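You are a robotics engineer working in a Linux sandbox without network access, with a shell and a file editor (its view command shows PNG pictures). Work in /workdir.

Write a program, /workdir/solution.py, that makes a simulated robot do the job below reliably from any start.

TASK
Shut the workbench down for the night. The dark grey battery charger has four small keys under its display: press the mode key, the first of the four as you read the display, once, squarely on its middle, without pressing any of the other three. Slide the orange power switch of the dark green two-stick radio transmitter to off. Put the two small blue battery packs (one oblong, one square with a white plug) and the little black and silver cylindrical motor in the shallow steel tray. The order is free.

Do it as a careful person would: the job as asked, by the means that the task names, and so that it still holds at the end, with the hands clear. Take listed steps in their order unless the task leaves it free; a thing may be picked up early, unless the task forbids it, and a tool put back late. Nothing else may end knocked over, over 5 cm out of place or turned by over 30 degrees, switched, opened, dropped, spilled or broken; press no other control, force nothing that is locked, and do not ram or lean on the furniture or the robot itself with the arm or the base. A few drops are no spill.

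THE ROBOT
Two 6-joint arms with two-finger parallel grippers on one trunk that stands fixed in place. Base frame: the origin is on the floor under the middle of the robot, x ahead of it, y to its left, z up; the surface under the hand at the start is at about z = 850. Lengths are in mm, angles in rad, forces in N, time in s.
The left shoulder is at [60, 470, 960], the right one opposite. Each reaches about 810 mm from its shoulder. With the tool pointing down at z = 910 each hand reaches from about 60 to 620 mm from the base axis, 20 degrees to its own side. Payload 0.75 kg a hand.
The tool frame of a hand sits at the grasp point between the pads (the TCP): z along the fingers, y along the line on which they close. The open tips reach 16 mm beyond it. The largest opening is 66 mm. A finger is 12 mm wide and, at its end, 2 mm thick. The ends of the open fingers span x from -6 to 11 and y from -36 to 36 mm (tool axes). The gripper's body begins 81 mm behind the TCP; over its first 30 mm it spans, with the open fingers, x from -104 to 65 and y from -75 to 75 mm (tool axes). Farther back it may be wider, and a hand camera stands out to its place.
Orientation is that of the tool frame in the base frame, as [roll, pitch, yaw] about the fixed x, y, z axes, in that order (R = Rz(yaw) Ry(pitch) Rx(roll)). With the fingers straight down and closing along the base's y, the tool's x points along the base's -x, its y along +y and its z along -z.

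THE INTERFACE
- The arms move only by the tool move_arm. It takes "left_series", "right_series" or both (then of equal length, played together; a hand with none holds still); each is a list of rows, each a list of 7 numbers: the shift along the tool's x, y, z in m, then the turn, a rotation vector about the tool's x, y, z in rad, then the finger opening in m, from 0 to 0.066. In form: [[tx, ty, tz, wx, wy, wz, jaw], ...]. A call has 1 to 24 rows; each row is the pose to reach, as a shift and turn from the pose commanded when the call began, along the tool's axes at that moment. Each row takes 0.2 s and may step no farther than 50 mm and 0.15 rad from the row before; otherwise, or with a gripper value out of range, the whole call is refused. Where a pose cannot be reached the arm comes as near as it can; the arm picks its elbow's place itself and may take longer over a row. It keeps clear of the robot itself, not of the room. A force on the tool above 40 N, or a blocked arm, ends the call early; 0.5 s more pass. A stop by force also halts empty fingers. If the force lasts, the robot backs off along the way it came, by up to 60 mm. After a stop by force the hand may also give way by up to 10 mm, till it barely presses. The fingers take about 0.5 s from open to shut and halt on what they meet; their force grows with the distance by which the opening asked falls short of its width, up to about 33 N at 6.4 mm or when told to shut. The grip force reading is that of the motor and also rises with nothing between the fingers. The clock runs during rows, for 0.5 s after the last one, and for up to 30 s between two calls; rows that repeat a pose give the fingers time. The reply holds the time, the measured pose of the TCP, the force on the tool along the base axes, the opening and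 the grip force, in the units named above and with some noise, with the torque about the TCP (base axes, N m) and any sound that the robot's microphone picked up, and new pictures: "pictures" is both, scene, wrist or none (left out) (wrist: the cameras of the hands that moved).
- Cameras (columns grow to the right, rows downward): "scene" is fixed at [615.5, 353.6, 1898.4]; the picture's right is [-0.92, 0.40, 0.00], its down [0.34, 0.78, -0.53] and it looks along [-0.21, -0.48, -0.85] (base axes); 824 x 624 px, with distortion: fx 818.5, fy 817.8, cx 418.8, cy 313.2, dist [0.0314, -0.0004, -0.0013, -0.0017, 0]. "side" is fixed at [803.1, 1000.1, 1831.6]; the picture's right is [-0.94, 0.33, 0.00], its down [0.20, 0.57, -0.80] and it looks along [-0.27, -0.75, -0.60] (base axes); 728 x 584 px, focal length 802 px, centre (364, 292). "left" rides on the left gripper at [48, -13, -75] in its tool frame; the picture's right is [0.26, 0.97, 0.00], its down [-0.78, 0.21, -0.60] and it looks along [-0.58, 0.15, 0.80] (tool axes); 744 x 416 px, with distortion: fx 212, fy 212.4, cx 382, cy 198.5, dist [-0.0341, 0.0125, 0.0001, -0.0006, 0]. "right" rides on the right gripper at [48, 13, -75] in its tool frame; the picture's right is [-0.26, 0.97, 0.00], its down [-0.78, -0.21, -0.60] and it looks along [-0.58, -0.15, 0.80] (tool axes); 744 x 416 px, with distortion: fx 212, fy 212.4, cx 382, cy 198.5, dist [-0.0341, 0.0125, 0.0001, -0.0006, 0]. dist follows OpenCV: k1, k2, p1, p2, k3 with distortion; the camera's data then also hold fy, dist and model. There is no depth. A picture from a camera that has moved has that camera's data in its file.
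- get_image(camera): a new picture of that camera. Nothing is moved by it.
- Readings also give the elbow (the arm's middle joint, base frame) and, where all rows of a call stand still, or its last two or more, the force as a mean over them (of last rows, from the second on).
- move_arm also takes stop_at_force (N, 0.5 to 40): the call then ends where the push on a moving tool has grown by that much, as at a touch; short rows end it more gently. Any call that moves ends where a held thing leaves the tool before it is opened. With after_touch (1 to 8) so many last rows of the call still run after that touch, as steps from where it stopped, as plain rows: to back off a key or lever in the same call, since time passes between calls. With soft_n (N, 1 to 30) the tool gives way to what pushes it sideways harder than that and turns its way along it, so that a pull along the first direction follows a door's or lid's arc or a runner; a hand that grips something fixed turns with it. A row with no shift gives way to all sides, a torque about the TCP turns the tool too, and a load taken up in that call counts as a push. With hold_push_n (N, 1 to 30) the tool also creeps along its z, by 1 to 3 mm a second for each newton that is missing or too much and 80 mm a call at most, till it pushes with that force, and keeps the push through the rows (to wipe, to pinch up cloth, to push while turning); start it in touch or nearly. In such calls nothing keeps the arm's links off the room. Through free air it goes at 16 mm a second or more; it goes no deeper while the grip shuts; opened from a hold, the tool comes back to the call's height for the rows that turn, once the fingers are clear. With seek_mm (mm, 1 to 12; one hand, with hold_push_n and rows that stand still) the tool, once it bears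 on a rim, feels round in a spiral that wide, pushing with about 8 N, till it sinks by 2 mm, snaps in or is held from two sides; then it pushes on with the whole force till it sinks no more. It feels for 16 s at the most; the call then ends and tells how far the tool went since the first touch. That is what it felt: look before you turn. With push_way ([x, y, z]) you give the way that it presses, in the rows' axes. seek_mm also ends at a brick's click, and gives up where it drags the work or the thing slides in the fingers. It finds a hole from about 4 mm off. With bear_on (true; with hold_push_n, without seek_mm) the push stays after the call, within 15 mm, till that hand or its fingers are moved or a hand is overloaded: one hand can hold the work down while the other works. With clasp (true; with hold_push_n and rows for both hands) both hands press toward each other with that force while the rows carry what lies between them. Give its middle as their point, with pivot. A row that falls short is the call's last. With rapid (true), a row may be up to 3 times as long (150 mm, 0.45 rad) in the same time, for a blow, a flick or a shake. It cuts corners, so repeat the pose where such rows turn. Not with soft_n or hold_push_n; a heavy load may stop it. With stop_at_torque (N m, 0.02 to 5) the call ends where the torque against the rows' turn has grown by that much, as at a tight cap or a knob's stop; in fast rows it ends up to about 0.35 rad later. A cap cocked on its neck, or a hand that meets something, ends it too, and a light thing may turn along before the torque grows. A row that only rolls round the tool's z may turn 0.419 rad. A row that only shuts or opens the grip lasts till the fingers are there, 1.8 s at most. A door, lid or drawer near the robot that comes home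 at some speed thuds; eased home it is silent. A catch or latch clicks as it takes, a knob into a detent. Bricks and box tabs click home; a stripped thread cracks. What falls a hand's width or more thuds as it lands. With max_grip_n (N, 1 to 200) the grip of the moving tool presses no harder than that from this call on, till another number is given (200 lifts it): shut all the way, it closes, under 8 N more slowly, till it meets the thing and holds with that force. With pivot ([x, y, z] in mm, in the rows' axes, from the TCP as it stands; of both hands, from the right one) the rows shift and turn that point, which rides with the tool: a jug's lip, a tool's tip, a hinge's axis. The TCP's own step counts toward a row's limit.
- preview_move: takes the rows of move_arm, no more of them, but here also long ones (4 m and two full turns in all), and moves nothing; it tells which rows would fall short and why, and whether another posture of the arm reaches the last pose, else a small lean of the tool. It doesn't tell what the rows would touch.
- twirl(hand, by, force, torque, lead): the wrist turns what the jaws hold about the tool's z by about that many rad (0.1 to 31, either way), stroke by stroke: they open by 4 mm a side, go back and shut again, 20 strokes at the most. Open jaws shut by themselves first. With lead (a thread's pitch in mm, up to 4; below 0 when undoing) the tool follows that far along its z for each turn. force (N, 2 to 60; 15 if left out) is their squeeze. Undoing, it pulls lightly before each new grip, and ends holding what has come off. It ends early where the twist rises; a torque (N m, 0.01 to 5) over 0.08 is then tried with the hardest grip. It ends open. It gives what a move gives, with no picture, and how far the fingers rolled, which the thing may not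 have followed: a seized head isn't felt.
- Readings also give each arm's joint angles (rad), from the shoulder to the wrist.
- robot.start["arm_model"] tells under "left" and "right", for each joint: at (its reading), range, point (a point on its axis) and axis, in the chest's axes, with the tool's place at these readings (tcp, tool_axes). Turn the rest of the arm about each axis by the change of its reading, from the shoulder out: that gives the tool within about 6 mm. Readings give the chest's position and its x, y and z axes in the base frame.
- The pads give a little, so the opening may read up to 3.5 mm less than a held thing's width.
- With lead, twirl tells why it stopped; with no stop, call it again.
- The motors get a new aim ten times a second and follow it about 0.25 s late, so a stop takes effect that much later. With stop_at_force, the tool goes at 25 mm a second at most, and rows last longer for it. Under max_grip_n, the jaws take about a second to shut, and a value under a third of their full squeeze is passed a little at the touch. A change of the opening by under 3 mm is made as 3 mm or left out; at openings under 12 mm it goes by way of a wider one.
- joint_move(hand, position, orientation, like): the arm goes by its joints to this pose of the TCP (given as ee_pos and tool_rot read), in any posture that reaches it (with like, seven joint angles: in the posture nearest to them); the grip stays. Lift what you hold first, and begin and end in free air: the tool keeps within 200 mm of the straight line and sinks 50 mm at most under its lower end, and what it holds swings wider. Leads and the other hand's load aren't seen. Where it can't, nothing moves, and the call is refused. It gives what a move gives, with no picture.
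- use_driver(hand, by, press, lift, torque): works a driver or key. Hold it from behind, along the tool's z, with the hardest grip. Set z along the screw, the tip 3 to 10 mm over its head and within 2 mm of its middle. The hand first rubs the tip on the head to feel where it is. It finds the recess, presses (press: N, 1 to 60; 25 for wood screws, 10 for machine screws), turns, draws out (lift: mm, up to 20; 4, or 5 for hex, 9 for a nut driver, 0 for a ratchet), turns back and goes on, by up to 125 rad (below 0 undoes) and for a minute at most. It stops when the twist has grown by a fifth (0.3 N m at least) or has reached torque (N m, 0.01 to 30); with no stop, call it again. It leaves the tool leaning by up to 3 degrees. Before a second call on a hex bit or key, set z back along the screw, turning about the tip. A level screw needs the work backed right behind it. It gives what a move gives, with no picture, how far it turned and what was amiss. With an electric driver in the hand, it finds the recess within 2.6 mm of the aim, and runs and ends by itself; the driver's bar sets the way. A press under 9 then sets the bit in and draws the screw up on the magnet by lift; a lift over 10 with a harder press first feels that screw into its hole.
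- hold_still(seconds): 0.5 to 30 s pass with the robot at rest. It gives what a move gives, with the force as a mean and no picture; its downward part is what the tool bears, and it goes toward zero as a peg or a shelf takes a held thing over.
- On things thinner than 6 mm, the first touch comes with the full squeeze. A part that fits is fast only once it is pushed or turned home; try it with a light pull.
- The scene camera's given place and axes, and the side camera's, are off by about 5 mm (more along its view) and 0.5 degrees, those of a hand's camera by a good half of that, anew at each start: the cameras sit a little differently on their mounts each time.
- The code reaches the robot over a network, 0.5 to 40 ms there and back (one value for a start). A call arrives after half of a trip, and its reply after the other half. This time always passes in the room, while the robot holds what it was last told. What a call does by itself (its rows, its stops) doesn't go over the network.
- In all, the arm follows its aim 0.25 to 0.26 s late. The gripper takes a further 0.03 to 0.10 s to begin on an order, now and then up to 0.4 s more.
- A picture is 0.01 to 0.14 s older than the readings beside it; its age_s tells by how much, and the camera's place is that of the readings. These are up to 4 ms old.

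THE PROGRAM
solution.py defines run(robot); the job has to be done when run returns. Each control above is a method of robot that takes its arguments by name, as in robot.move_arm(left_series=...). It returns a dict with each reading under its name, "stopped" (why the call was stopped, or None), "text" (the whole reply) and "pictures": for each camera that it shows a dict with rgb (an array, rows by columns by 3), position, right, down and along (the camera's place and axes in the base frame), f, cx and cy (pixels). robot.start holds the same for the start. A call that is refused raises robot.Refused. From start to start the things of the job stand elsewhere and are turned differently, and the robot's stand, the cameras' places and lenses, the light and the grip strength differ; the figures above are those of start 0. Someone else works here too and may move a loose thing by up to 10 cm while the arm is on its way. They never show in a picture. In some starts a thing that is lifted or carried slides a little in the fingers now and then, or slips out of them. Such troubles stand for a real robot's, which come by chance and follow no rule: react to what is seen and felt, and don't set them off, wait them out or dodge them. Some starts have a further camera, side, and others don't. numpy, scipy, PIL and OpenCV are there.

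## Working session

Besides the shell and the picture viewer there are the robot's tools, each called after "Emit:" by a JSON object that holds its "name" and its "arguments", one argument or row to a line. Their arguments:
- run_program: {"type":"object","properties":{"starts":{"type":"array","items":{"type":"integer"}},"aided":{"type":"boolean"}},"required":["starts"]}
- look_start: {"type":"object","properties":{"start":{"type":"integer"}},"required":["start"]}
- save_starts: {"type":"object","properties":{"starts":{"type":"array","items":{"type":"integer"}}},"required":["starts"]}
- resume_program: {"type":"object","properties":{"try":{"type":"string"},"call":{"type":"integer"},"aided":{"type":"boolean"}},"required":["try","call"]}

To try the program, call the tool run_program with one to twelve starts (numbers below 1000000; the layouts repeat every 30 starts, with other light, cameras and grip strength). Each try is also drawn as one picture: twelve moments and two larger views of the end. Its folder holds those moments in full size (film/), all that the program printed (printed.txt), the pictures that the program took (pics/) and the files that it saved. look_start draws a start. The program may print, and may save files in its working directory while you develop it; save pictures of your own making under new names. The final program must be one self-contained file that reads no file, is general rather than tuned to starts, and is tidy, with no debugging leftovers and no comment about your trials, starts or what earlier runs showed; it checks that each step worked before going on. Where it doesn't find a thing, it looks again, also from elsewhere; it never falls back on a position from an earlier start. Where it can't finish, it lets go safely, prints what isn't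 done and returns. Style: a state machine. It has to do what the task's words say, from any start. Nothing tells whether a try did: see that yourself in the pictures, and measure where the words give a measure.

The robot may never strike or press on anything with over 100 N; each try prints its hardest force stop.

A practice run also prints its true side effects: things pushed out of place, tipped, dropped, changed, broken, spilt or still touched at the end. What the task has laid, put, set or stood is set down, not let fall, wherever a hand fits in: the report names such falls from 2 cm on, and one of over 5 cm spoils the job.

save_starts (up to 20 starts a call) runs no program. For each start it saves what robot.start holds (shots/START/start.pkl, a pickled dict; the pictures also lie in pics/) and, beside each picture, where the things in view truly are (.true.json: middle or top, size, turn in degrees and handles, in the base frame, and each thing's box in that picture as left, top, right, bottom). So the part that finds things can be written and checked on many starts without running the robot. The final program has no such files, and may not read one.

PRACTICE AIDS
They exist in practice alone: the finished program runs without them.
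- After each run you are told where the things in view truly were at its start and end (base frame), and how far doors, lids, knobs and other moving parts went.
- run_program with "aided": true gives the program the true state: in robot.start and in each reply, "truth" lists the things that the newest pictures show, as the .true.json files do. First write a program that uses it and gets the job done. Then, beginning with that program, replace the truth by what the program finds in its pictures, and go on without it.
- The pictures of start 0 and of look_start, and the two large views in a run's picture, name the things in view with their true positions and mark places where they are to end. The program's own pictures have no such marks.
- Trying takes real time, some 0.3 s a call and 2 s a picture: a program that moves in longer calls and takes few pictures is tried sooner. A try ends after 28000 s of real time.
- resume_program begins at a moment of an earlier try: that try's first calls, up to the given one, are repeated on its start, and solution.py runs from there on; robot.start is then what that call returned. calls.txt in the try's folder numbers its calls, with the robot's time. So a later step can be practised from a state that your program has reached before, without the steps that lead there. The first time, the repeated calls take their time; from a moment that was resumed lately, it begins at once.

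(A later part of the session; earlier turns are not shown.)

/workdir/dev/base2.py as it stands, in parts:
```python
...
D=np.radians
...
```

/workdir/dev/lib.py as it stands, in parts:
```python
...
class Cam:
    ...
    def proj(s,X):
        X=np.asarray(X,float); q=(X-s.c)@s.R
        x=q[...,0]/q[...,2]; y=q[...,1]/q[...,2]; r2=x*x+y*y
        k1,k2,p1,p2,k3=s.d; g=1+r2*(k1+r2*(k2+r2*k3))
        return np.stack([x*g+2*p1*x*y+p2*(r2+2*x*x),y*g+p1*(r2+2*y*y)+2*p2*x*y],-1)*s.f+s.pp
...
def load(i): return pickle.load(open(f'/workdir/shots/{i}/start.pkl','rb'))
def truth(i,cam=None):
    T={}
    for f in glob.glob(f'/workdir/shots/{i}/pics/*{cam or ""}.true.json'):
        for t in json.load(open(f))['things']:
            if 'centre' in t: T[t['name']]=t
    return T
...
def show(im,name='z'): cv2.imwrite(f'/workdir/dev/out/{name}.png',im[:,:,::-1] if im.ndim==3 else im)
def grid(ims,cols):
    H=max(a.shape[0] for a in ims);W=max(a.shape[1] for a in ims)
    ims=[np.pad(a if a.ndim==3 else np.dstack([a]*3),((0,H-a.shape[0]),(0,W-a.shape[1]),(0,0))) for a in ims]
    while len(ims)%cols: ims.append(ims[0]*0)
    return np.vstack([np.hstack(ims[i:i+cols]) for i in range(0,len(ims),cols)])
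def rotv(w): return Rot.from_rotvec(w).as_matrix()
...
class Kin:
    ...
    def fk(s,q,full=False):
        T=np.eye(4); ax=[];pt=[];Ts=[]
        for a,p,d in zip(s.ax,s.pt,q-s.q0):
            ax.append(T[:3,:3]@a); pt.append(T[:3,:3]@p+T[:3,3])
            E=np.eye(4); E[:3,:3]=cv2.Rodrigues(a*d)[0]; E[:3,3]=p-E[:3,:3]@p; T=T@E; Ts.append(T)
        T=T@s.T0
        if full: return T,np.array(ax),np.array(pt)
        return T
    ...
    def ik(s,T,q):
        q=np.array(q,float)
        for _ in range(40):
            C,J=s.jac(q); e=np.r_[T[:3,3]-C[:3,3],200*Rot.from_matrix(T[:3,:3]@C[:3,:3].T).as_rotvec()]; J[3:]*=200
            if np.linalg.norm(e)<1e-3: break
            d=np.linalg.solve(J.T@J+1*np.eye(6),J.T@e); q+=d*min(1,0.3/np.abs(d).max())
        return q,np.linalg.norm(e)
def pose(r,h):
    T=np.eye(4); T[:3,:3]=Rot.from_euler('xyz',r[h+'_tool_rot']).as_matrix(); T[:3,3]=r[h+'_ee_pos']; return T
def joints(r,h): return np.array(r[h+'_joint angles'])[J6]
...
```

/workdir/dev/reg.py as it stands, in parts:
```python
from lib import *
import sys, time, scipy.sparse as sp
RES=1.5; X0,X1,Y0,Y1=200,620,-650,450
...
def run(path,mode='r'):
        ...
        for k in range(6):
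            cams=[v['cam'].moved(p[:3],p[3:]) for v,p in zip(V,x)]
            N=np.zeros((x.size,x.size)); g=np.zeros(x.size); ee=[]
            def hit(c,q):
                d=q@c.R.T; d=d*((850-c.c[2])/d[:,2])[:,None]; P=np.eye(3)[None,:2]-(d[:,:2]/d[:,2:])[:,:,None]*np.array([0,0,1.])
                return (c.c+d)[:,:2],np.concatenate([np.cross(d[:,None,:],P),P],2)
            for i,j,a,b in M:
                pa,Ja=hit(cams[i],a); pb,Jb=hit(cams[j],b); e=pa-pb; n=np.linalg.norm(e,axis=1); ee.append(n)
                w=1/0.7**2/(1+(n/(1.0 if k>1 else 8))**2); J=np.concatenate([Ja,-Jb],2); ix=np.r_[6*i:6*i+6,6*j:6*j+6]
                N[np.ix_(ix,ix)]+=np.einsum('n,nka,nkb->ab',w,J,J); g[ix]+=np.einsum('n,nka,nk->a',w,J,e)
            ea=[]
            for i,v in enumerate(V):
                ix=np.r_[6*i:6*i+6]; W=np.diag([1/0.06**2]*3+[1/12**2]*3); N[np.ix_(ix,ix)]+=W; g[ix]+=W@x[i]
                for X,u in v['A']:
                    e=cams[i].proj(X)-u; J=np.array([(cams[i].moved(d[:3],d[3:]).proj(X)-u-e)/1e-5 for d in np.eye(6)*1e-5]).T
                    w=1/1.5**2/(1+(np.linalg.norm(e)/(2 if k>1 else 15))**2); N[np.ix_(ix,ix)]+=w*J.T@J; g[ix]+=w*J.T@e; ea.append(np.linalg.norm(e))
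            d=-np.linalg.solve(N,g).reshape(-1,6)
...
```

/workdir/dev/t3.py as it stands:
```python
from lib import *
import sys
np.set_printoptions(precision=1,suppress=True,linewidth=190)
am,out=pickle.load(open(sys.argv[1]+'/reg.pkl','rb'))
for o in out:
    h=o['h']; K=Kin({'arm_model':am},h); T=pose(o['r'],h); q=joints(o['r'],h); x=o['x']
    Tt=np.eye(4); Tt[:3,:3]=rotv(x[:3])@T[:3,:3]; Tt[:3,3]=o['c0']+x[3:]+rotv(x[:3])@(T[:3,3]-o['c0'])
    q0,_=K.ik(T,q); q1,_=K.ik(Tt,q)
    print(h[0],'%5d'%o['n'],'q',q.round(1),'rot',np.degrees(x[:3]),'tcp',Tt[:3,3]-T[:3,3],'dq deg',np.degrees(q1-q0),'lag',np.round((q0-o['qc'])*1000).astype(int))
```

```bash
cd /workdir/dev; python3 - <<'E'
s=open('reg.py').read()
s=s.replace("w=1/0.7**2/(1+(n/(1.0 if k>1 else 8))**2); J=np.concatenate([Ja,-Jb],2);","w=1/1.0**2/(1+(n/(1.0 if k>1 else 8))**2); J=np.concatenate([Ja,-Jb],2); hh=cams[i].c[2]+cams[j].c[2]-1700; J[:,:,5]-=e/hh; J[:,:,11]-=e/hh;")
s=s.replace("from lib import *","from lib import *\nimport warnings; warnings.simplefilter('ignore')")
open('reg.py','w').write(s)
E
for s in 8 3; do python3 reg.py ../runs/005_start$s d | tail -2 & done; wait; for s in 4 13; do python3 reg.py ../runs/005_start$s d | tail -2 & done; wait
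python3 t3.py ../runs/005_start8
```

```text
../runs/005_start8 d pairs 329 matches 27248 med err 0.4032553351462995 anchor 1.4343056821079643
23.82002830505371
../runs/005_start3 d pairs 329 matches 28736 med err 0.34254849818650157 anchor 1.6820022761540698
25.050936937332153
../runs/005_start4 d pairs 315 matches 19785 med err 0.39711646162856684 anchor 2.554362382337219
19.470414876937866
../runs/005_start13 d pairs 315 matches 23560 med err 0.40558185287163273 anchor 2.7543543902864562
22.659618377685547
r  3815 q [0.7 0.  1.5 0.  1.6 0. ] rot [-1.8 -3.5 -4.2] tcp [ 9.5  2.3 -1.3] dq deg [ 1.3  0.7 -0.5 -3.6 -1.6  5.4] lag [ 2 19 -7  2  5  6]
r  2488 q [0.7 0.  1.8 0.  1.4 0. ] rot [-1.7 -3.4 -3.4] tcp [ 9.4  3.  -1.3] dq deg [ 1.4  0.8 -0.6 -3.6 -1.6  5.5] lag [ 1 -2 -1  2 -1  5]
r   828 q [ 0.3 -0.2  1.9  0.   1.1 -0. ] rot [-1.8 -2.3 -3.2] tcp [10.4  0.8  0.4] dq deg [ 1.6  0.9 -0.7 -3.9 -1.8  5.8] lag [-5 18  0 10  0 -6]
r  3814 q [ 0.6 -0.   1.5  0.   1.6 -0. ] rot [-2.1 -3.3 -4.3] tcp [10.   1.4 -1.4] dq deg [ 1.4  0.7 -0.5 -3.7 -1.7  5.5] lag [ -8 -11  16   6 -12  -3]
r  1923 q [ 0.4  0.   1.4  0.   1.6 -0. ] rot [-2.8 -3.  -4.3] tcp [ 9.9  0.9 -1.5] dq deg [ 1.6  0.8 -0.6 -3.8 -1.7  5.6] lag [-4 -6  7  7  1 -8]
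r  2300 q [1.  0.3 1.2 0.  1.4 0.5] rot [ 0.4 -2.3 -4.4] tcp [5.  5.4 1.1] dq deg [ 1.1  0.5 -0.6 -3.2 -1.4  5.3] lag [-2 -4  3  1 11 -4]
r   719 q [0.6 0.1 1.8 0.  1.2 0.5] rot [-2.1 -3.1 -2.7] tcp [ 9.   2.5 -2.1] dq deg [ 1.4  0.9 -0.7 -3.7 -1.5  5.5] lag [-5 28 -6  8 -2 -6]
r  1233 q [0.6 0.1 1.6 0.  1.4 1. ] rot [-2.2 -3.3 -3.5] tcp [ 9.   0.9 -1.8] dq deg [ 1.2  0.7 -0.4 -3.6 -1.5  5.3] lag [-5 22 10  6 -6 -7]
r  1065 q [0.9 0.3 1.1 0.  1.5 1.6] rot [ 0.1 -2.1 -4.4] tcp [ 3.9  4.  -0.1] dq deg [ 1.1  0.2 -0.  -3.  -1.5  5.2] lag [-4 -2 -3  3 10 -6]
r   766 q [0.5 0.1 1.9 0.  1.2 1.6] rot [-2.4 -2.7 -2.6] tcp [ 8.2  0.3 -2.1] dq deg [ 1.3  0.7 -0.4 -3.6 -1.5  5.3] lag [-4 13  7  7 -2 -8]
r   803 q [0.8 0.  1.9 0.  1.3 2.1] rot [-1.1 -3.2 -2.9] tcp [ 7.3  1.3 -1.6] dq deg [ 1.   0.4 -0.1 -3.2 -1.5  5. ] lag [-7 15  8  4 -2 -5]
r  2658 q [ 0.7 -0.   1.6  0.   1.1  2.6] rot [ 0.3 -1.6 -3.4] tcp [4.9 3.5 0.3] dq deg [ 1.1  0.3 -0.  -2.8 -1.6  5. ] lag [ -2  23  12   5   1 -12]
r   495 q [ 0.5 -0.1  2.1  0.   1.1  2.1] rot [-1.9 -2.6 -2.6] tcp [ 8.3 -0.4 -2. ] dq deg [ 1.1  0.7 -0.3 -3.4 -1.5  5.1] lag [  1  24  -8   5 -10   1]
r  1387 q [ 0.8 -0.   1.5  0.   1.6  1. ] rot [-1.4 -3.4 -4.3] tcp [ 9.3  1.  -1.3] dq deg [ 1.   0.5 -0.3 -3.4 -1.6  5.1] lag [-4 -9 12  3 -3  0]
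r  1059 q [0.8 0.1 1.6 0.  1.2 0.5] rot [-0.2 -2.4 -3.5] tcp [6.9 4.8 0.4] dq deg [ 1.2  0.7 -0.6 -3.3 -1.5  5.3] lag [ -1  -9 -13   2  14  10]
r   744 q [0.5 0.1 1.8 0.  1.2 0. ] rot [-2.3 -2.9 -2.8] tcp [10.   2.7 -1.6] dq deg [ 1.5  1.  -0.9 -3.7 -1.5  5.6] lag [  4  -6 -11   7  -5   5]
r  1004 q [ 0.4 -0.2  2.2  0.   1.  -0. ] rot [-1.3 -2.2 -2.7] tcp [11.   1.6  0.3] dq deg [ 1.4  1.2 -0.9 -3.8 -1.8  5.7] lag [  5  20 -10   9   7   0]
r   738 q [ 0.4  0.1  1.6  0.   1.5 -0.5] rot [-2.4 -3.2 -3.7] tcp [ 9.6  2.6 -1.5] dq deg [ 1.6  0.8 -0.6 -3.7 -1.7  5.8] lag [-4 -8 11  6 -3  1]
r   618 q [ 0.6  0.1  1.9  0.   1.2 -1. ] rot [-1.5 -3.3 -2.7] tcp [ 8.4  4.4 -1.7] dq deg [ 1.5  0.7 -0.5 -3.5 -1.8  5.6] lag [ -5  21 -12   5   6  -1]
r   620 q [ 0.9  0.2  1.4 -0.   1.  -1.6] rot [ 1.2 -1.5 -2.9] tcp [0.6 9.2 1.5] dq deg [ 1.4  0.5 -0.4 -2.7 -1.8  5.2] lag [-1 -7 12 -3  6  4]
r   583 q [ 0.5  0.1  1.9  0.   1.2 -1.6] rot [-1.9 -2.9 -2.7] tcp [ 8.5  3.8 -1.9] dq deg [ 1.6  0.8 -0.6 -3.4 -1.7  5.6] lag [  3  26 -14   8  -1  -1]
r   340 q [ 0.9  0.3  1.3  0.   1.6 -2.1] rot [-0.3 -3.4 -3.9] tcp [ 2.6  5.7 -1.3] dq deg [ 1.5  0.   0.3 -3.  -2.   5.5] lag [-2 -6  6  0 -4 10]
r   297 q [ 0.8  0.2  1.7  0.   1.3 -2.6] rot [-0.8 -3.2 -2.8] tcp [ 4.   5.1 -1.8] dq deg [ 1.5  0.3  0.  -3.  -1.9  5.4] lag [ 5 19 -6  2  4  4]
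r   941 q [ 0.7  0.1  1.4  0.   1.4 -2.1] rot [-0.2 -2.4 -3.9] tcp [ 4.8  5.6 -0.6] dq deg [ 1.5  0.3 -0.  -3.  -1.9  5.5] lag [ -2  16  23   4 -13  -6]
r   200 q [ 0.7  0.1  1.9  0.   0.7 -1.1] rot [ 0.8 -1.6 -1.9] tcp [ 4.3 10.   1.2] dq deg [ 1.4  0.9 -0.9 -2.7 -1.6  4.9] lag [-1 20 -8  5 10 -9]
r  2294 q [ 0.4 -0.5  2.   0.   1.4 -0. ] rot [-1.2 -2.4 -4.1] tcp [11.8 -1.6  1. ] dq deg [ 1.2  0.9 -0.5 -3.6 -2.   5.4] lag [ -9   4   2  11  -8 -21]
r  1751 q [ 0.4 -0.5  2.   0.   1.4 -0. ] rot [-1.2 -2.4 -4.1] tcp [11.8 -1.6  1. ] dq deg [ 1.2  0.9 -0.5 -3.6 -2.   5.3] lag [-9  3  3 10 -3 -8]
r  1546 q [ 0.4 -0.5  2.   0.   1.4 -0. ] rot [-1.2 -2.4 -4.1] tcp [11.8 -1.6  0.9] dq deg [ 1.2  0.9 -0.5 -3.6 -2.   5.3] lag [ -9   3   4  11  -3 -11]
r  2086 q [ 0.4 -0.5  2.   0.   1.4 -0. ] rot [-1.2 -2.4 -4.1] tcp [11.9 -1.6  0.9] dq deg [ 1.2  0.9 -0.5 -3.6 -2.   5.3] lag [ -9   2   5  11  -3 -11]
r  1639 q [ 0.4 -0.5  2.   0.   1.4 -0. ] rot [-1.2 -2.4 -4.1] tcp [11.8 -1.6  0.9] dq deg [ 1.2  0.9 -0.5 -3.6 -2.   5.4] lag [-10   2   6  11  -4 -12]
l   536 q [ 0.7 -0.1  1.9  0.   0.9  0. ] rot [ 2.5  2.3 -1.6] tcp [ 1.9  3.2 -1.3] dq deg [-0.8  1.8 -2.5  0.7  4.2 -2.8] lag [-1 11 -1  6  5  0]
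l  1244 q [ 1.   0.4  1.1  0.   1.6 -0. ] rot [ 2.4  2.3 -1.8] tcp [5.4 5.4 2.6] dq deg [-1.1  2.3 -4.2  0.7  5.2 -2.8] lag [ -5 -23  21   2  -7  -1]
l  1651 q [ 0.8  0.2  1.3  0.   1.7 -0.5] rot [ 2.   2.8 -1.8] tcp [2.  4.7 2.6] dq deg [-0.9  2.1 -3.4  0.6  4.7 -2.6] lag [-2 16  0  4 -6  2]
l  1193 q [ 0.8  0.2  1.2  0.   1.7 -1. ] rot [ 1.9  2.8 -1.8] tcp [-0.3  4.9  2.4] dq deg [-0.7  1.9 -3.2  0.5  4.6 -2.4] lag [ -3 -19  15   6  -9  -1]
l   260 q [ 0.8 -0.   1.9  0.   0.9 -1.6] rot [ 2.7  2.3 -1.6] tcp [ 0.9  3.8 -2.3] dq deg [-0.7  1.6 -2.3  0.6  4.3 -2.7] lag [ -9   9   0   8   8 -10]
l  1083 q [ 0.9 -0.   1.6  0.   1.1 -2.1] rot [ 2.9  1.8 -1.6] tcp [ 1.3  6.4 -2. ] dq deg [-0.9  1.3 -2.   0.6  4.1 -2.7] lag [ -7 -16  24   8 -10  -5]
l   258 q [ 1.   0.3  1.3  0.   1.5 -2.6] rot [ 2.2  2.2 -1.8] tcp [2.3 8.4 2.7] dq deg [-1.1  1.1 -2.2  0.5  4.2 -2.8] lag [ -4 -21  23   3 -14   2]
l   384 q [ 0.9  0.4  1.2  0.   1.6 -1.6] rot [ 2.3  2.6 -1.8] tcp [1.6 6.1 2.4] dq deg [-0.8  1.9 -3.4  0.5  4.9 -2.6] lag [ -2 -15   8   5  -2  -4]
l   855 q [ 0.8  0.1  1.7  0.   1.4 -0.5] rot [ 1.8  2.9 -1.7] tcp [1.  3.4 2.3] dq deg [-0.8  1.8 -2.6  0.6  4.2 -2.6] lag [ 0 15  1  7 -3 -9]
l   723 q [ 0.7  0.1  1.3  0.   1.7 -0. ] rot [ 1.6  3.  -1.8] tcp [0.8 3.9 2.5] dq deg [-0.8  2.2 -3.4  0.5  4.6 -2.5] lag [ -3 -23  17  11  -6  -7]
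l   524 q [0.9 0.3 1.3 0.  1.2 0.5] rot [ 2.5  2.1 -1.8] tcp [5.7 6.1 0.1] dq deg [-1.3  2.1 -3.7  0.8  4.9 -3.2] lag [ -6 -15  -5   6  14  -9]
l   613 q [0.7 0.2 1.5 0.  1.5 1. ] rot [ 1.5  3.  -1.7] tcp [2.7 6.1 2. ] dq deg [-1.2  1.9 -2.9  0.6  4.4 -2.9] lag [ -6  22  -3   9 -10 -12]
l   549 q [ 0.9 -0.1  1.9  0.   0.9  1.6] rot [ 2.6  1.9 -1.6] tcp [ 4.2  6.3 -1.9] dq deg [-1.5  1.4 -2.1  1.   3.9 -3.5] lag [-7 12 -3 10  7 -9]
l   598 q [0.9 0.4 1.1 0.  1.6 2.1] rot [ 2.1  2.4 -1.8] tcp [4.9 8.8 2.6] dq deg [-1.4  1.8 -3.3  0.6  4.7 -3.1] lag [ -5 -19  14   1  -7  -7]
l   337 q [0.8 0.1 1.6 0.  1.1 2.6] rot [ 2.4  2.4 -1.7] tcp [ 2.9  7.9 -0.6] dq deg [-1.3  1.4 -2.2  0.8  4.2 -3.1] lag [ -4  16  -3   9   9 -14]
l   434 q [0.7 0.1 1.7 0.  1.2 1.6] rot [ 1.9  2.6 -1.7] tcp [ 1.6  6.4 -0.7] dq deg [-1.1  1.5 -2.3  0.7  4.  -3. ] lag [-1 16 -1 11 -5 -3]
l   862 q [1.1 0.3 1.4 0.  1.2 0. ] rot [ 2.7  1.6 -1.7] tcp [ 6.   5.4 -0.3] dq deg [-1.2  1.8 -3.2  0.7  4.5 -3. ] lag [ -5 -22  18   3  -8   1]
l   487 q [1.1 0.3 1.3 0.  1.3 0. ] rot [ 2.8  1.6 -1.7] tcp [6.1 5.3 0.1] dq deg [-1.2  1.9 -3.3  0.8  4.7 -3. ] lag [ -3 -18  11   1   0   1]
l   335 q [1.1 0.3 1.3 0.  1.3 0. ] rot [ 2.8  1.5 -1.7] tcp [ 5.8  5.2 -0.2] dq deg [-1.1  1.9 -3.2  0.7  4.5 -2.9] lag [ -3 -18  11   1  -3   1]
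l   217 q [1.1 0.3 1.3 0.  1.2 0. ] rot [ 2.8  1.6 -1.7] tcp [6.5 5.5 0.1] dq deg [-1.3  1.9 -3.4  0.8  4.7 -3.1] lag [ -3 -17  11   1  -3   1]
l   599 q [1.1 0.3 1.3 0.  1.2 0. ] rot [ 2.8  1.5 -1.7] tcp [ 5.8  5.5 -0.3] dq deg [-1.2  1.8 -3.1  0.7  4.5 -2.9] lag [ -3 -17  10   3  -5   0]
```

```bash
cd /workdir/dev; cat > t4.py <<'E'
from lib import *
import sys
np.set_printoptions(precision=2,suppress=True,linewidth=190)
def grav(K,q):
    T,ax,pt=K.fk(q,True); tau=np.zeros(6)
    ms=[(2,0.8,pt[1]*0.3+pt[2]*0.7),(3,0.32,pt[2]*0.4+pt[3]*0.6),(4,0.41,pt[3]*0.5+pt[4]*0.5),(5,0.12,pt[4]*0.5+pt[5]*0.5),(6,0.6,pt[5]+T[:3,2]*5-T[:3,0]*10)]
    for n,m,c in ms:
        for j in range(n): tau[j]+=ax[j]@np.cross((c-pt[j])/1000,[0,0,-9.81*m])
    return tau
if __name__=='__main__':
  for st in (8,3,4,13):
    am,out=pickle.load(open(f'../runs/005_start{st}/reg.pkl','rb'))
    for h in ('right','left'):
        O=[o for o in out if o['h']==h and o['n']>300]; K=Kin({'arm_model':am},h)
        Q=[K.ik(pose(o['r'],h),joints(o['r'],h))[0] for o in O]; TAU=[grav(K,q) for q in Q]
        def res(p,mode):
            E=[]
            for o,q,tau in zip(O,Q,TAU):
                T=pose(o['r'],h); Rm=T[:3,:3].T@o['R0']; cm=T[:3,:3].T@(o['c0']-T[:3,3])
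                d=p[:6].copy()
                if mode>0: d[[1,2,4]]+=p[16:19]*tau[[1,2,4]]; d[3]+=p[18]*tau[3]
                if mode>1: d+=p[19:25]*np.tanh((q-o['qc']-np.array([0,.012,.005,0,0,0]))/0.004)
                F=K.fk(q+np.radians(d)); R=F[:3,:3]@rotv(np.radians(p[6:9]))@Rm; c=F[:3,3]+F[:3,:3]@(cm+p[9:12])
                Rg=rotv([0,0,np.radians(p[12])]); Rt=Rg@rotv(o['x'][:3])@o['R0']; ct=Rg@(o['c0']+o['x'][3:]-[350,-100,850])*(1+p[15]/100)+[350+p[13],-100+p[14],850]
                E.append(np.r_[np.degrees(Rot.from_matrix(Rt@R.T).as_rotvec())*5,ct-c])
            return np.array(E)
        for mode in (0,1,2):
            sd=np.r_[[4]*6,[0.25]*3,[2.5]*3,0.3,2,2,1,[0.3]*3,[0.5]*6]
            r=least_squares(lambda p:np.r_[res(p,mode).ravel()/0.5,p/sd],np.zeros(25)); p=r.x
            print(st,h[0],mode,'rms(rot*5,pos)',np.sqrt((res(p,mode)**2).mean(0)),end=' ')
            print('off',p[:6],'mnt',p[6:12],'g',p[12:16]) if mode==0 else print('flex',p[16:19],'bl',p[19:] if mode==2 else '')
E
python3 t4.py
```

```text
8 r 0 rms(rot*5,pos) [0.61 0.49 0.21 0.24 0.19 0.36] off [ 1.6   0.06 -0.3  -3.38 -1.2   5.89] mnt [ 0.28 -0.09  0.02 -1.55 -0.19  2.79] g [-0.27 -1.6   0.28  0.09]
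8 r 1 rms(rot*5,pos) [0.57 0.49 0.21 0.25 0.18 0.28] flex [ 0.   -0.23  0.14] bl 
8 r 2 rms(rot*5,pos) [0.35 0.29 0.21 0.23 0.18 0.26] flex [ 0.01 -0.27  0.21] bl [-0.01  0.02  0.   -0.32 -0.02 -0.02]
8 l 0 rms(rot*5,pos) [0.41 0.32 0.33 0.32 0.2  0.33] off [-1.06  0.18 -0.52  0.58  3.61 -2.58] mnt [ 0.05  0.04  0.02 -1.86 -0.34 -0.7 ] g [ 0.23 -3.79  5.41 -0.06]
8 l 1 rms(rot*5,pos) [0.32 0.31 0.34 0.34 0.21 0.3 ] flex [-0.04 -0.18 -0.08] bl 
8 l 2 rms(rot*5,pos) [0.33 0.3  0.31 0.33 0.2  0.25] flex [-0.03 -0.11 -0.12] bl [ 0.07  0.02 -0.01 -0.02  0.02  0.04]
3 r 0 rms(rot*5,pos) [0.17 0.21 0.15 0.24 0.25 0.22] off [-0.38  0.26 -0.39  0.28  2.41 -1.9 ] mnt [ 0.13 -0.05 -0.02 -0.42  1.22 -2.  ] g [-0.4  -7.55 -6.07  2.25]
3 r 1 rms(rot*5,pos) [0.18 0.2  0.15 0.24 0.24 0.22] flex [-0.   -0.04  0.06] bl 
3 r 2 rms(rot*5,pos) [0.17 0.19 0.15 0.24 0.26 0.21] flex [-0.   -0.02  0.02] bl [ 0.01  0.   -0.01 -0.01  0.01  0.02]
3 l 0 rms(rot*5,pos) [0.43 0.53 0.24 0.33 0.29 0.41] off [ 1.74  0.28 -0.24 -4.3  -3.    0.97] mnt [-0.06 -0.24 -0.01  1.71  0.52 -4.46] g [-0.61  4.17 -2.73  2.05]
3 l 1 rms(rot*5,pos) [0.39 0.51 0.24 0.32 0.34 0.35] flex [ 0.03 -0.14 -0.07] bl 
3 l 2 rms(rot*5,pos) [0.35 0.45 0.2  0.3  0.32 0.34] flex [ 0.03 -0.15 -0.06] bl [ 0.03 -0.01  0.01 -0.23  0.01  0.01]
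4 r 0 rms(rot*5,pos) [0.25 0.34 0.32 0.28 0.25 0.29] off [-0.68 -0.33  0.17  2.33 -0.02 -0.93] mnt [-0.03 -0.12 -0.04 -0.29  3.75  1.89] g [-0.09  0.64  1.62  0.44]
4 r 1 rms(rot*5,pos) [0.25 0.29 0.32 0.26 0.24 0.3 ] flex [-0.02 -0.05 -0.07] bl 
4 r 2 rms(rot*5,pos) [0.22 0.27 0.28 0.28 0.23 0.29] flex [-0.02 -0.07 -0.11] bl [0.02 0.01 0.03 0.02 0.04 0.04]
4 l 0 rms(rot*5,pos) [0.27 0.3  0.18 0.39 0.23 0.34] off [-0.27  0.12 -0.25  2.16 -2.38 -4.6 ] mnt [-0.04 -0.09  0.02 -0.07 -0.32 -2.3 ] g [-0.58  5.03 -4.81  0.16]
4 l 1 rms(rot*5,pos) [0.27 0.31 0.19 0.39 0.25 0.33] flex [0.03 0.06 0.04] bl 
4 l 2 rms(rot*5,pos) [0.25 0.32 0.18 0.37 0.26 0.31] flex [0.04 0.08 0.01] bl [ 0.02  0.02  0.03 -0.05  0.03  0.03]
13 r 0 rms(rot*5,pos) [0.37 0.38 0.4  0.33 0.32 0.33] off [-0.73 -0.15 -0.1   2.21  0.46  0.02] mnt [-0.18 -0.26 -0.    2.96  1.57 -2.23] g [-0.47 -1.71  1.99 -0.42]
13 r 1 rms(rot*5,pos) [0.35 0.37 0.4  0.34 0.3  0.32] flex [-0.03 -0.06 -0.1 ] bl 
13 r 2 rms(rot*5,pos) [0.35 0.36 0.39 0.33 0.29 0.32] flex [-0.02 -0.06 -0.09] bl [ 0.01  0.01 -0.01 -0.08 -0.    0.04]
13 l 0 rms(rot*5,pos) [0.22 0.41 0.48 0.29 0.22 0.27] off [ 0.64  0.35 -0.34 -3.03  0.89 -1.9 ] mnt [-0.13  0.02  0.02  3.65 -2.03 -1.18] g [-0.17 -0.8   3.1  -0.18]
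13 l 1 rms(rot*5,pos) [0.19 0.35 0.48 0.28 0.23 0.26] flex [ 0.02  0.12 -0.12] bl 
13 l 2 rms(rot*5,pos) [0.2  0.33 0.49 0.25 0.21 0.23] flex [ 0.02  0.1  -0.1 ] bl [-0.03 -0.    0.03 -0.03  0.01 -0.01]
```

```bash
cd /workdir/dev; python3 - <<'E'
from lib import *
seen=set()
for p in ['005_start8','003_start0','005_start3','005_start4','005_start13']:
    log=pickle.load(open(f'../runs/{p}/log.pkl','rb')); k=np.array([t for t in log[0][2]['truth'] if t['name']=='charger mode key'][0]['centre'])
    for e in log:
        for t in e[2].get('truth',[]):
            if t['name'] not in seen and 'centre' in t:
                seen.add(t['name']); d=np.array(t['centre'])-k
                if np.linalg.norm(d)<260: print(t['name'],d,t.get('size'),t.get('yaw'),t.get('tilt'),t.get('foot_top_z'))
E
cat > model.py <<'E'
from lib import *
def box(c,s,R=np.eye(3),d=5):
    g=[np.linspace(-a/2,a/2,max(2,int(a/d)+1)) for a in s]; P=np.stack(np.meshgrid(*g),-1).reshape(-1,3)
    P=P[(np.abs(np.abs(P)-np.array(s)/2)<1e-6).any(1)]; return P@R.T+c
def cyl(c,r,w,ax,d=4):
    ax=np.array(ax,float); ax/=np.linalg.norm(ax); u=np.cross(ax,[0.3,0.1,1]); u/=np.linalg.norm(u); v=np.cross(ax,u); P=[]
    for t in np.linspace(-w/2,w/2,int(w/d)+2):
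        for rr in ([r] if abs(t)<w/2-1e-6 else np.linspace(1,r,int(r/d)+1)):
            for a in np.linspace(0,2*np.pi,int(6.3*rr/d)+2): P.append(c+ax*t+rr*(u*np.cos(a)+v*np.sin(a)))
    return np.array(P)
Rc=rotv([0.26,0,0]); ax=[0,.966,.259]
CAR=[cyl(np.array(c,float),29,22,ax) for c in ([-178,-68,83],[-178,-170,55],[-30,-68,83],[-30,-170,55])]
CAR+=[box([-100,-119,84],[235,50,30],Rc),box([-222,-119,80],[14,84,20],Rc),box([22,-119,84],[10,84,20],Rc),box([-81,-121,106],[36,50,24],Rc),box([-84,-56,120],[20,62,3],Rc),box([-69,-46,126],[11,16,7],Rc),box([-103,-66,105],[9,12,9],Rc),cyl(np.array([-102,-108,20.]),9,100,[0,0,1]),box([-102,-108,-25],[70,70,10])]
HAND=[box([0,0,-96],[40,150,30]),box([0,0,-108],[70,110,4]),box([-3,0,-130],[52,48,42]),box([-78,0,-131],[48,44,26],rotv([0,np.radians(25),0])),box([-42,0,-138],[30,22,20]),box([0,0,-183],[40,52,70]),box([0,0,-66],[40,54,30]),box([0,0,-47],[56,54,14])]
def stalk(sg): return box([54,14*sg,-83],[16,16,16],np.array([[-0.26*sg,0.97,0],[-0.78,-0.21*sg,-0.6],[-0.58,-0.15*sg,0.8]]).T)
def overlay(cam,sets,crop=None,k=3):
    P=np.vstack(sets); uv=cam.proj(P); x0,y0=np.maximum(uv.min(0)-15,0).astype(int); x1,y1=(uv.max(0)+15).astype(int)
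    im=cam.rgb[y0:y1,x0:x1]; k=600/max(im.shape[:2]); im=cv2.resize((255*(im/255.)**0.6).astype('u1'),None,fx=k,fy=k,interpolation=cv2.INTER_CUBIC)
    for S in sets:
        u=(cam.proj(S)-[x0,y0]+0.5)*k; cv2.polylines(im,[cv2.convexHull(u.astype('i4'))],True,(0,255,0),1)
    return im
if __name__=='__main__':
    ims=[]
    for i,c in ((0,'scene'),(24,'scene'),(8,'scene'),(25,'scene'),(10,'scene'),(22,'side')):
        s=load(i); k=np.array(truth(i)['charger mode key']['centre']); ims.append(overlay(Cam(s['pictures'][c]),[S+k for S in CAR]))
    a=grid(ims,3); ims=[]
    for i in (10,2,25):
        s=load(i); T=pose(s,'left'); ims.append(overlay(Cam(s['pictures']['scene']),[S@T[:3,:3].T+T[:3,3] for S in HAND+[stalk(-1),box([0,0,16],[10,70,1])]]))
    b=grid(ims,3); W=max(a.shape[1],b.shape[1]); show(np.vstack([np.pad(x,((0,0),(0,W-x.shape[1]),(0,0))) for x in (a,b)]))
E
python3 model.py
```

```text
charger mode key [0. 0. 0.] None None None None
charger minus key [  2. -18.   0.] None None None None
charger plus key [  5. -36.   0.] None None None None
charger start key [  7. -53.   0.] None None None None
front right wheel [-178.  -68.   83.] None None None None
front left wheel [-178. -170.   55.] None None None None
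cream pack balance plug [-103.  -64.  105.] [4.0, 9.0, 8.0] -35.0 44 [983.0, 993.0]
balance wire [-95. -79. 113.] None None None None
light kit lead [-166.  -73.  -24.] [29.0, 57.0, 7.0] -90.0 8 [852.0, 867.0]
battery strap [-84. -56. 120.] None None None None
right steering knuckle [-178.  -78.   80.] None None None None
crawler chassis [ -96. -119.   84.] [87.0, 263.0, 66.0] -90.0 15 [924.0, 1010.0]
steering tie rod [-193. -120.   74.] None None None None
left steering knuckle [-178. -160.   58.] None None None None
work stand [-101. -121.   22.] [92.0, 76.0, 104.0] -90.0 0 [853.0, 957.0]
battery pack [ -81. -119.  106.] [55.0, 32.0, 17.0] -90.0 15 [973.0, 1004.0]
steering servo arm [-186. -122.   79.] None None None None
cream pack plug [-69. -46. 126.] [6.0, 10.0, 13.0] 96.0 103 [1005.0, 1014.0]
pack wire [-74. -73. 119.] None None None None
controller lead [-79. -86.  88.] None None None None
```

View /workdir/dev/out/z.png

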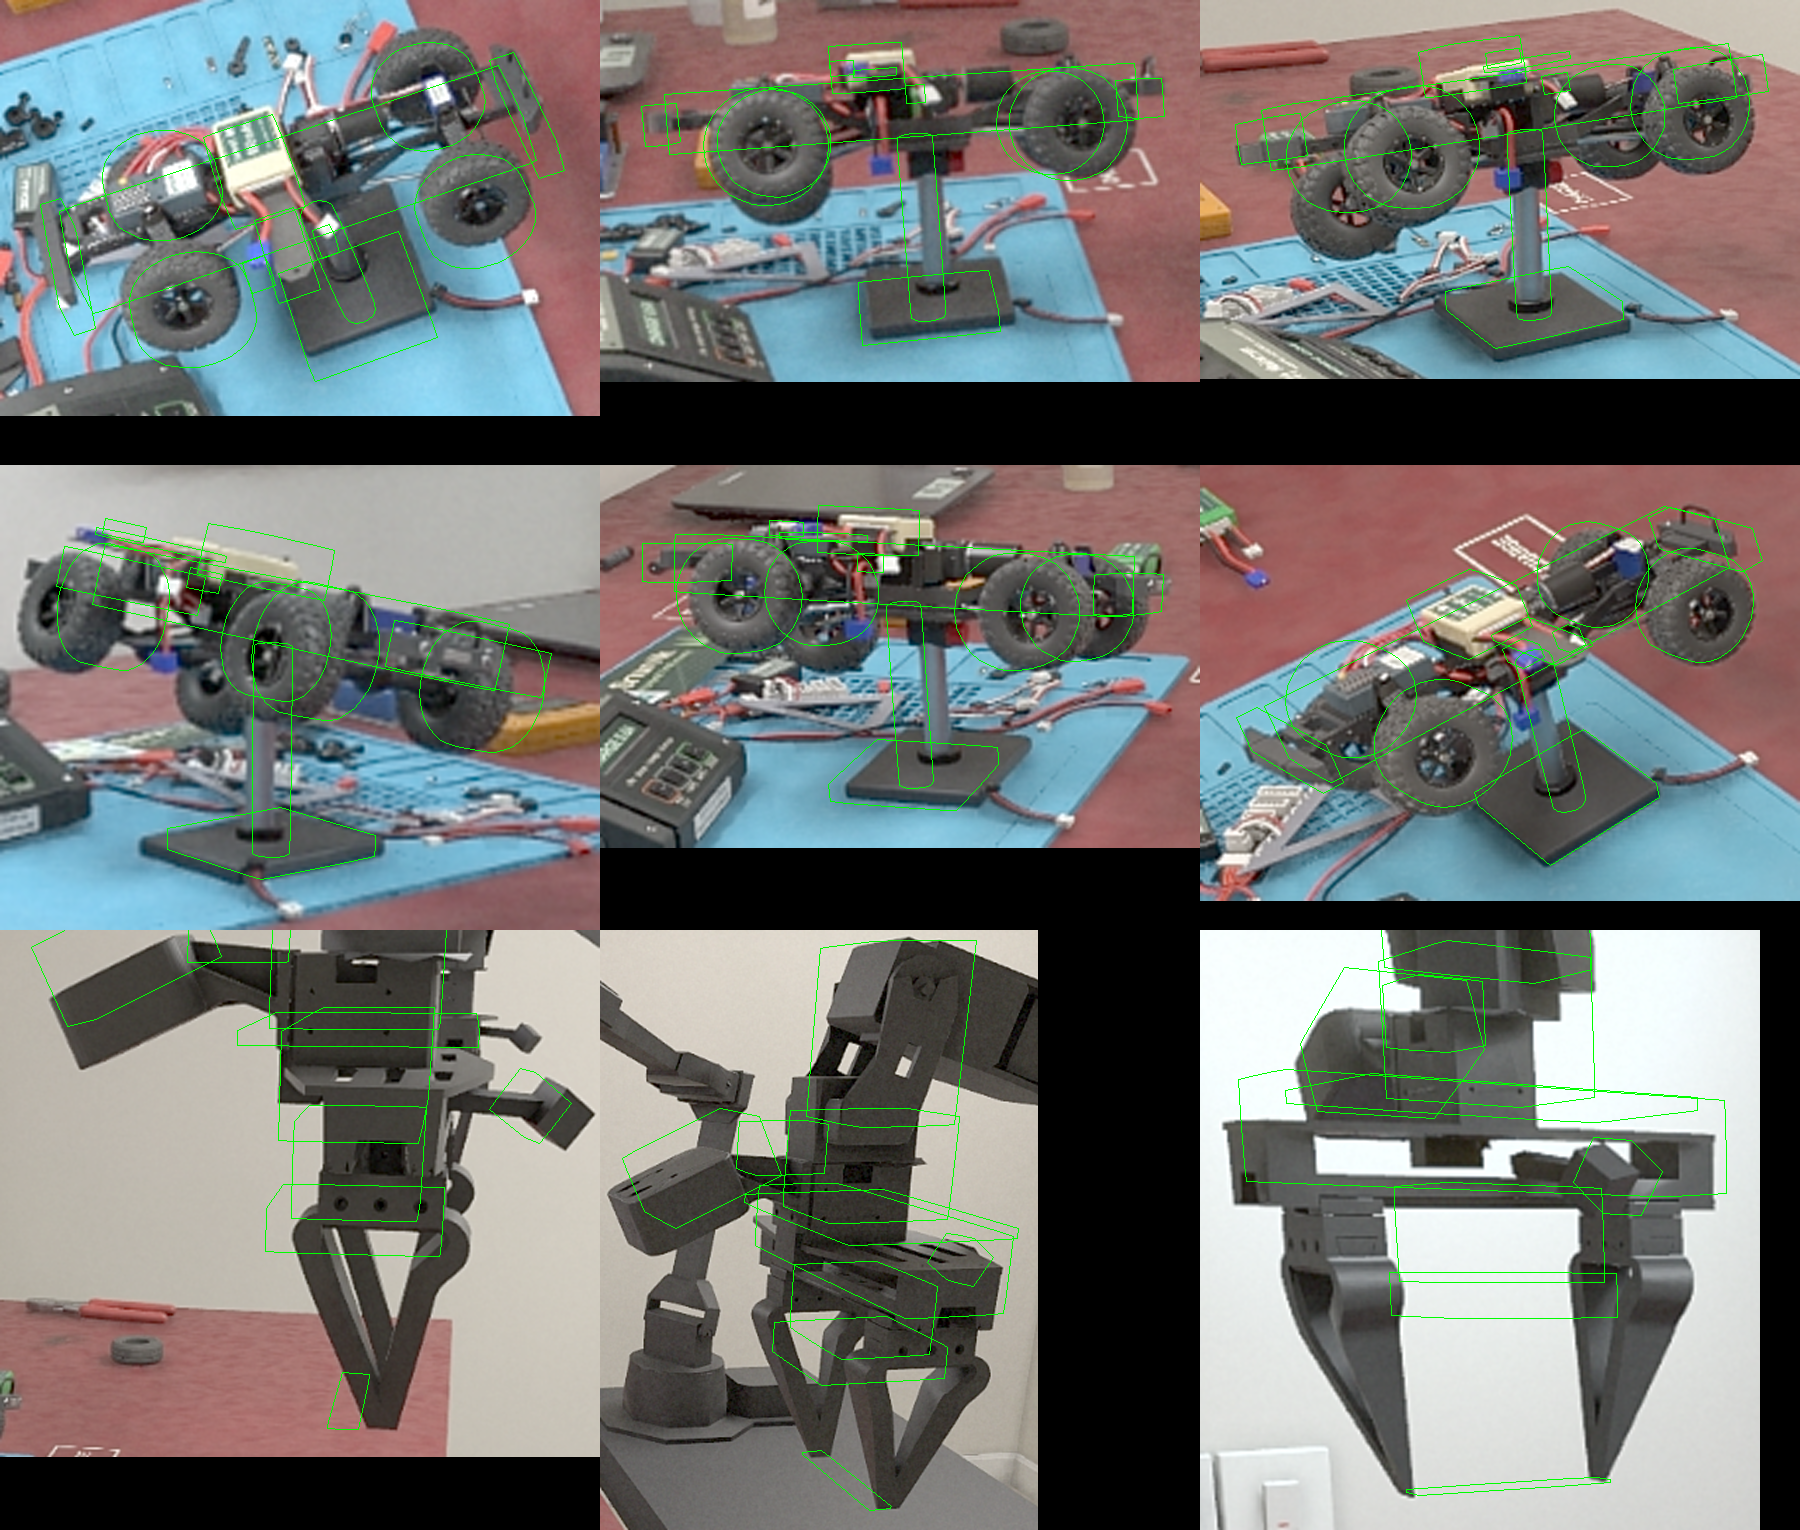

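```bash
cd /workdir/dev; python3 - <<'E'
s=open('model.py').read()
a=s.index('HAND=['); b=s.index('def stalk')
s=s[:a]+'''CAR+=[box([-79,-80,66],[12,12,30])]
HAND=[box([0,0,-86],[38,150,26]),box([0,0,-97],[66,110,4]),box([-3,0,-117],[52,48,40]),box([-78,0,-120],[48,44,26],rotv([0,np.radians(25),0])),box([-42,0,-127],[30,22,20]),box([0,0,-176],[40,52,80]),box([0,0,-65],[38,54,18]),box([1,0,-47],[56,54,16]),box([0,0,-25],[36,34,4])]
'''+s[b:]
open('model.py','w').write(s)
E
cat > t5.py <<'E'
from model import *
from scipy.spatial import cKDTree
np.set_printoptions(precision=2,suppress=True,linewidth=190)
s=load(0); K=Kin(s,'right'); tree=cKDTree(np.vstack(CAR)); H=np.vstack(HAND+[stalk(1)])[::3]
n=np.array([.43,.06,-.9]); n/=np.linalg.norm(n); D=np.radians
for key in ([758,-212,885],[808,-312,885],[758,-262,885],[758,-312,885],[758,-362,885]):
    key=np.array(key,float); res=[]
    for psi in range(-40,25,4):
        for eps in range(20,66,2):
            R0=rotv([0,0,D(psi)])@rotv([0,-D(90-eps),0])@np.diag([-1.,1,-1]); w=key-R0[:,2]*215.7; d=np.linalg.norm(w-[60,-470,960])
            if d>596: continue
            ang=np.degrees(np.arccos(R0[:,2]@n))
            if ang>46: continue
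            T=np.eye(4); T[:3,:3]=R0; T[:3,3]=key-16*R0[:,2]; q,_=K.ik(T,[.4,.9,.7,0,.6,0]); _,ax,pt=K.fk(q,True)
            fa=np.linspace(pt[2],pt[4],30); cf=tree.query(fa-key)[0].min()-26
            for roll in range(-180,180,10):
                R=R0@rotv([0,0,D(roll)]); P=H@R.T+T[:3,3]; c=min(cf,tree.query(P-key)[0].min(),P[:,2].min()-853)
                q6=(q[5]+D(roll)+np.pi)%(2*np.pi)-np.pi
                res.append((ang,c,psi,eps,roll,d,cf,q[3],q[4],q6))
    res=np.array(res); print('key',key)
    for nm,sel in (('cam under',np.abs(res[:,4])<100),('cam top',(np.abs(res[:,4])>=100)&(np.abs(res[:,9])<2.95))):
      for cmin in (8,14,20):
        r=res[sel&(res[:,1]>cmin)]
        if len(r): print('  ',nm,cmin,'ang,c,psi,eps,roll,d,cf,q4,q5,q6',r[np.argmin(r[:,0]-0.01*r[:,1])])
E
python3 t5.py
```

```text
key [ 758. -212.  885.]
   cam under 8 ang,c,psi,eps,roll,d,cf,q4,q5,q6 [ 24.69  12.     0.    40.   -70.   595.36  30.08  -0.52   0.74  -0.52]
   cam under 14 ang,c,psi,eps,roll,d,cf,q4,q5,q6 [ 29.15  14.66  -4.    36.   -90.   591.75  36.09  -0.7    0.7   -0.65]
   cam top 8 ang,c,psi,eps,roll,d,cf,q4,q5,q6 [  29.15   12.73   -4.     36.   -110.    591.75   36.09   -0.7     0.7    -1.  ]
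   cam top 14 ang,c,psi,eps,roll,d,cf,q4,q5,q6 [  31.79   19.49   -8.     34.   -100.    594.53   43.21   -0.8     0.76   -0.71]
   cam top 20 ang,c,psi,eps,roll,d,cf,q4,q5,q6 [  36.48   21.37  -12.     30.   -130.    595.57   51.31   -0.95    0.79   -1.07]
key [ 808. -312.  885.]
   cam under 8 ang,c,psi,eps,roll,d,cf,q4,q5,q6 [ 28.25   9.08   8.    36.   -80.   592.8   13.78  -0.15   0.51  -1.22]
   cam under 14 ang,c,psi,eps,roll,d,cf,q4,q5,q6 [ 33.09  17.42  -4.    32.   -90.   592.05  41.89  -0.64   0.53  -0.8 ]
   cam top 8 ang,c,psi,eps,roll,d,cf,q4,q5,q6 [  33.09   13.85   -4.     32.   -110.    592.05   41.89   -0.64    0.53   -1.15]
   cam top 14 ang,c,psi,eps,roll,d,cf,q4,q5,q6 [  35.69   17.8    -8.     30.   -130.    593.23   51.67   -0.79    0.57   -1.32]
key [ 758. -262.  885.]
   cam under 8 ang,c,psi,eps,roll,d,cf,q4,q5,q6 [ 19.41   9.54  -4.    46.   -90.   595.84  45.49  -0.41   0.85  -0.96]
   cam under 14 ang,c,psi,eps,roll,d,cf,q4,q5,q6 [ 22.15  16.78  -8.    44.   -90.   595.51  51.32  -0.51   0.85  -0.82]
   cam under 20 ang,c,psi,eps,roll,d,cf,q4,q5,q6 [ 29.84  20.73 -16.    38.   -90.   595.06  64.17  -0.75   0.87  -0.53]
   cam top 8 ang,c,psi,eps,roll,d,cf,q4,q5,q6 [  19.41    9.76   -4.     46.   -100.    595.84   45.49   -0.41    0.85   -1.13]
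   cam top 14 ang,c,psi,eps,roll,d,cf,q4,q5,q6 [  22.15   16.34   -8.     44.   -100.    595.51   51.32   -0.51    0.85   -1.  ]
   cam top 20 ang,c,psi,eps,roll,d,cf,q4,q5,q6 [  26.9    23.79  -12.     40.   -100.    592.02   57.87   -0.67    0.82   -0.81]
key [ 758. -312.  885.]
   cam under 8 ang,c,psi,eps,roll,d,cf,q4,q5,q6 [ 15.59   8.42  -4.    50.   -90.   591.19  41.54  -0.3    0.86  -1.09]
   cam under 14 ang,c,psi,eps,roll,d,cf,q4,q5,q6 [ 18.4   14.19  -8.    48.   -90.   589.15  48.31  -0.4    0.84  -0.95]
   cam under 20 ang,c,psi,eps,roll,d,cf,q4,q5,q6 [ 19.5   20.05 -12.    48.   -90.   593.86  53.85  -0.45   0.91  -0.87]
   cam top 8 ang,c,psi,eps,roll,d,cf,q4,q5,q6 [  16.56   10.18   -8.     50.   -150.    594.95   46.53   -0.36    0.92   -2.04]
   cam top 14 ang,c,psi,eps,roll,d,cf,q4,q5,q6 [  19.5    17.25  -12.     48.   -150.    593.86   53.85   -0.45    0.91   -1.92]
   cam top 20 ang,c,psi,eps,roll,d,cf,q4,q5,q6 [  22.52   23.04  -16.     46.   -100.    594.16   62.12   -0.54    0.92   -0.92]
key [ 758. -362.  885.]
   cam under 8 ang,c,psi,eps,roll,d,cf,q4,q5,q6 [ 13.04  11.45  -8.    54.   -90.   594.46  44.6   -0.25   0.96  -1.13]
   cam under 14 ang,c,psi,eps,roll,d,cf,q4,q5,q6 [ 16.01  18.87 -12.    52.   -90.   591.74  50.59  -0.34   0.93  -1.01]
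   cam under 20 ang,c,psi,eps,roll,d,cf,q4,q5,q6 [ 19.05  24.1  -16.    50.   -90.   590.28  57.77  -0.42   0.92  -0.88]
   cam top 8 ang,c,psi,eps,roll,d,cf,q4,q5,q6 [  16.01   12.81  -12.     52.   -160.    591.74   50.59   -0.34    0.93   -2.23]
   cam top 14 ang,c,psi,eps,roll,d,cf,q4,q5,q6 [  17.73   14.95  -12.     50.   -150.    585.78   51.98   -0.38    0.85   -2.01]
   cam top 20 ang,c,psi,eps,roll,d,cf,q4,q5,q6 [  20.5    23.89  -20.     50.   -160.    595.48   63.81   -0.46    0.99   -2.03]
```

```bash
cd /workdir/dev; cat > t6.py <<'E'
from lib import *
from t4 import grav
ims=[]; mounts={}
for st in (8,3,4,13):
    am,out=pickle.load(open(f'../runs/005_start{st}/reg.pkl','rb')); log=pickle.load(open(f'../runs/005_start{st}/log.pkl','rb'))
    for h in ('right','left'):
        O=[o for o in out if o['h']==h and o['n']>300]; K=Kin({'arm_model':am},h); Q=[K.ik(pose(o['r'],h),joints(o['r'],h))[0] for o in O]
        T=pose(O[0]['r'],h); Rm=T[:3,:3].T@O[0]['R0']; cm=T[:3,:3].T@(O[0]['c0']-T[:3,3])
        def res(p):
            E=[]
            for o,q in zip(O,Q):
                F=K.fk(q+np.radians(p[:6])); R=F[:3,:3]@rotv(np.radians(p[6:9]))@Rm; c=F[:3,3]+F[:3,:3]@(cm+p[9:12])
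                Rg=rotv([0,0,np.radians(p[12])]); Rt=Rg@rotv(o['x'][:3])@o['R0']; ct=Rg@(o['c0']+o['x'][3:]-[350,-100,850])*(1+p[15]/100)+[350+p[13],-100+p[14],850]
                E.append(np.r_[np.degrees(Rot.from_matrix(Rt@R.T).as_rotvec())*5,ct-c])
            return np.array(E)
        sd=np.r_[[4]*6,[0.25]*3,[2.5]*3,0.3,2,2,1]
        p=least_squares(lambda p:np.r_[res(p).ravel()/0.5,p/sd],np.zeros(16)).x
        mounts[st,h]=(rotv(np.radians(p[6:9]))@Rm,cm+p[9:12])
        if h=='right' or st in(8,3):
          row=[]
          V=[e[2] for e in log[1:] if h in e[2].get('pictures',{})]
          for r in (V[1],V[-3],V[-2]):
            cam=Cam(r['pictures'][h]); cam.R,cam.c=mounts[st,h]; w=r[h+'_opening']/2
            for sg in ((-1,1) if w>5 else (0,)):
                c=cam.proj([0,sg*w,16.]).round().astype(int); im=cam.rgb[c[1]-22:c[1]+23,c[0]-22:c[0]+23]; k=7
                im=cv2.resize((255*(im/255.)**0.6).astype('u1'),None,fx=k,fy=k,interpolation=cv2.INTER_CUBIC)
                for s2 in ((sg,) if sg else (-1,1)):
                    P=np.array([[-5,s2*w,16],[5,s2*w,16],[5,s2*(w+2),16],[-5,s2*(w+2),16.]]); u=(cam.proj(P)-c+22.5)*k
                    cv2.polylines(im,[u.astype('i4')],True,(0,255,0),1)
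                row.append(im)
          ims+=row
pickle.dump(mounts,open('out/mounts.pkl','wb'))
show(grid(ims,5)[:1890])
E
python3 t6.py
```

```text
(no output)
```

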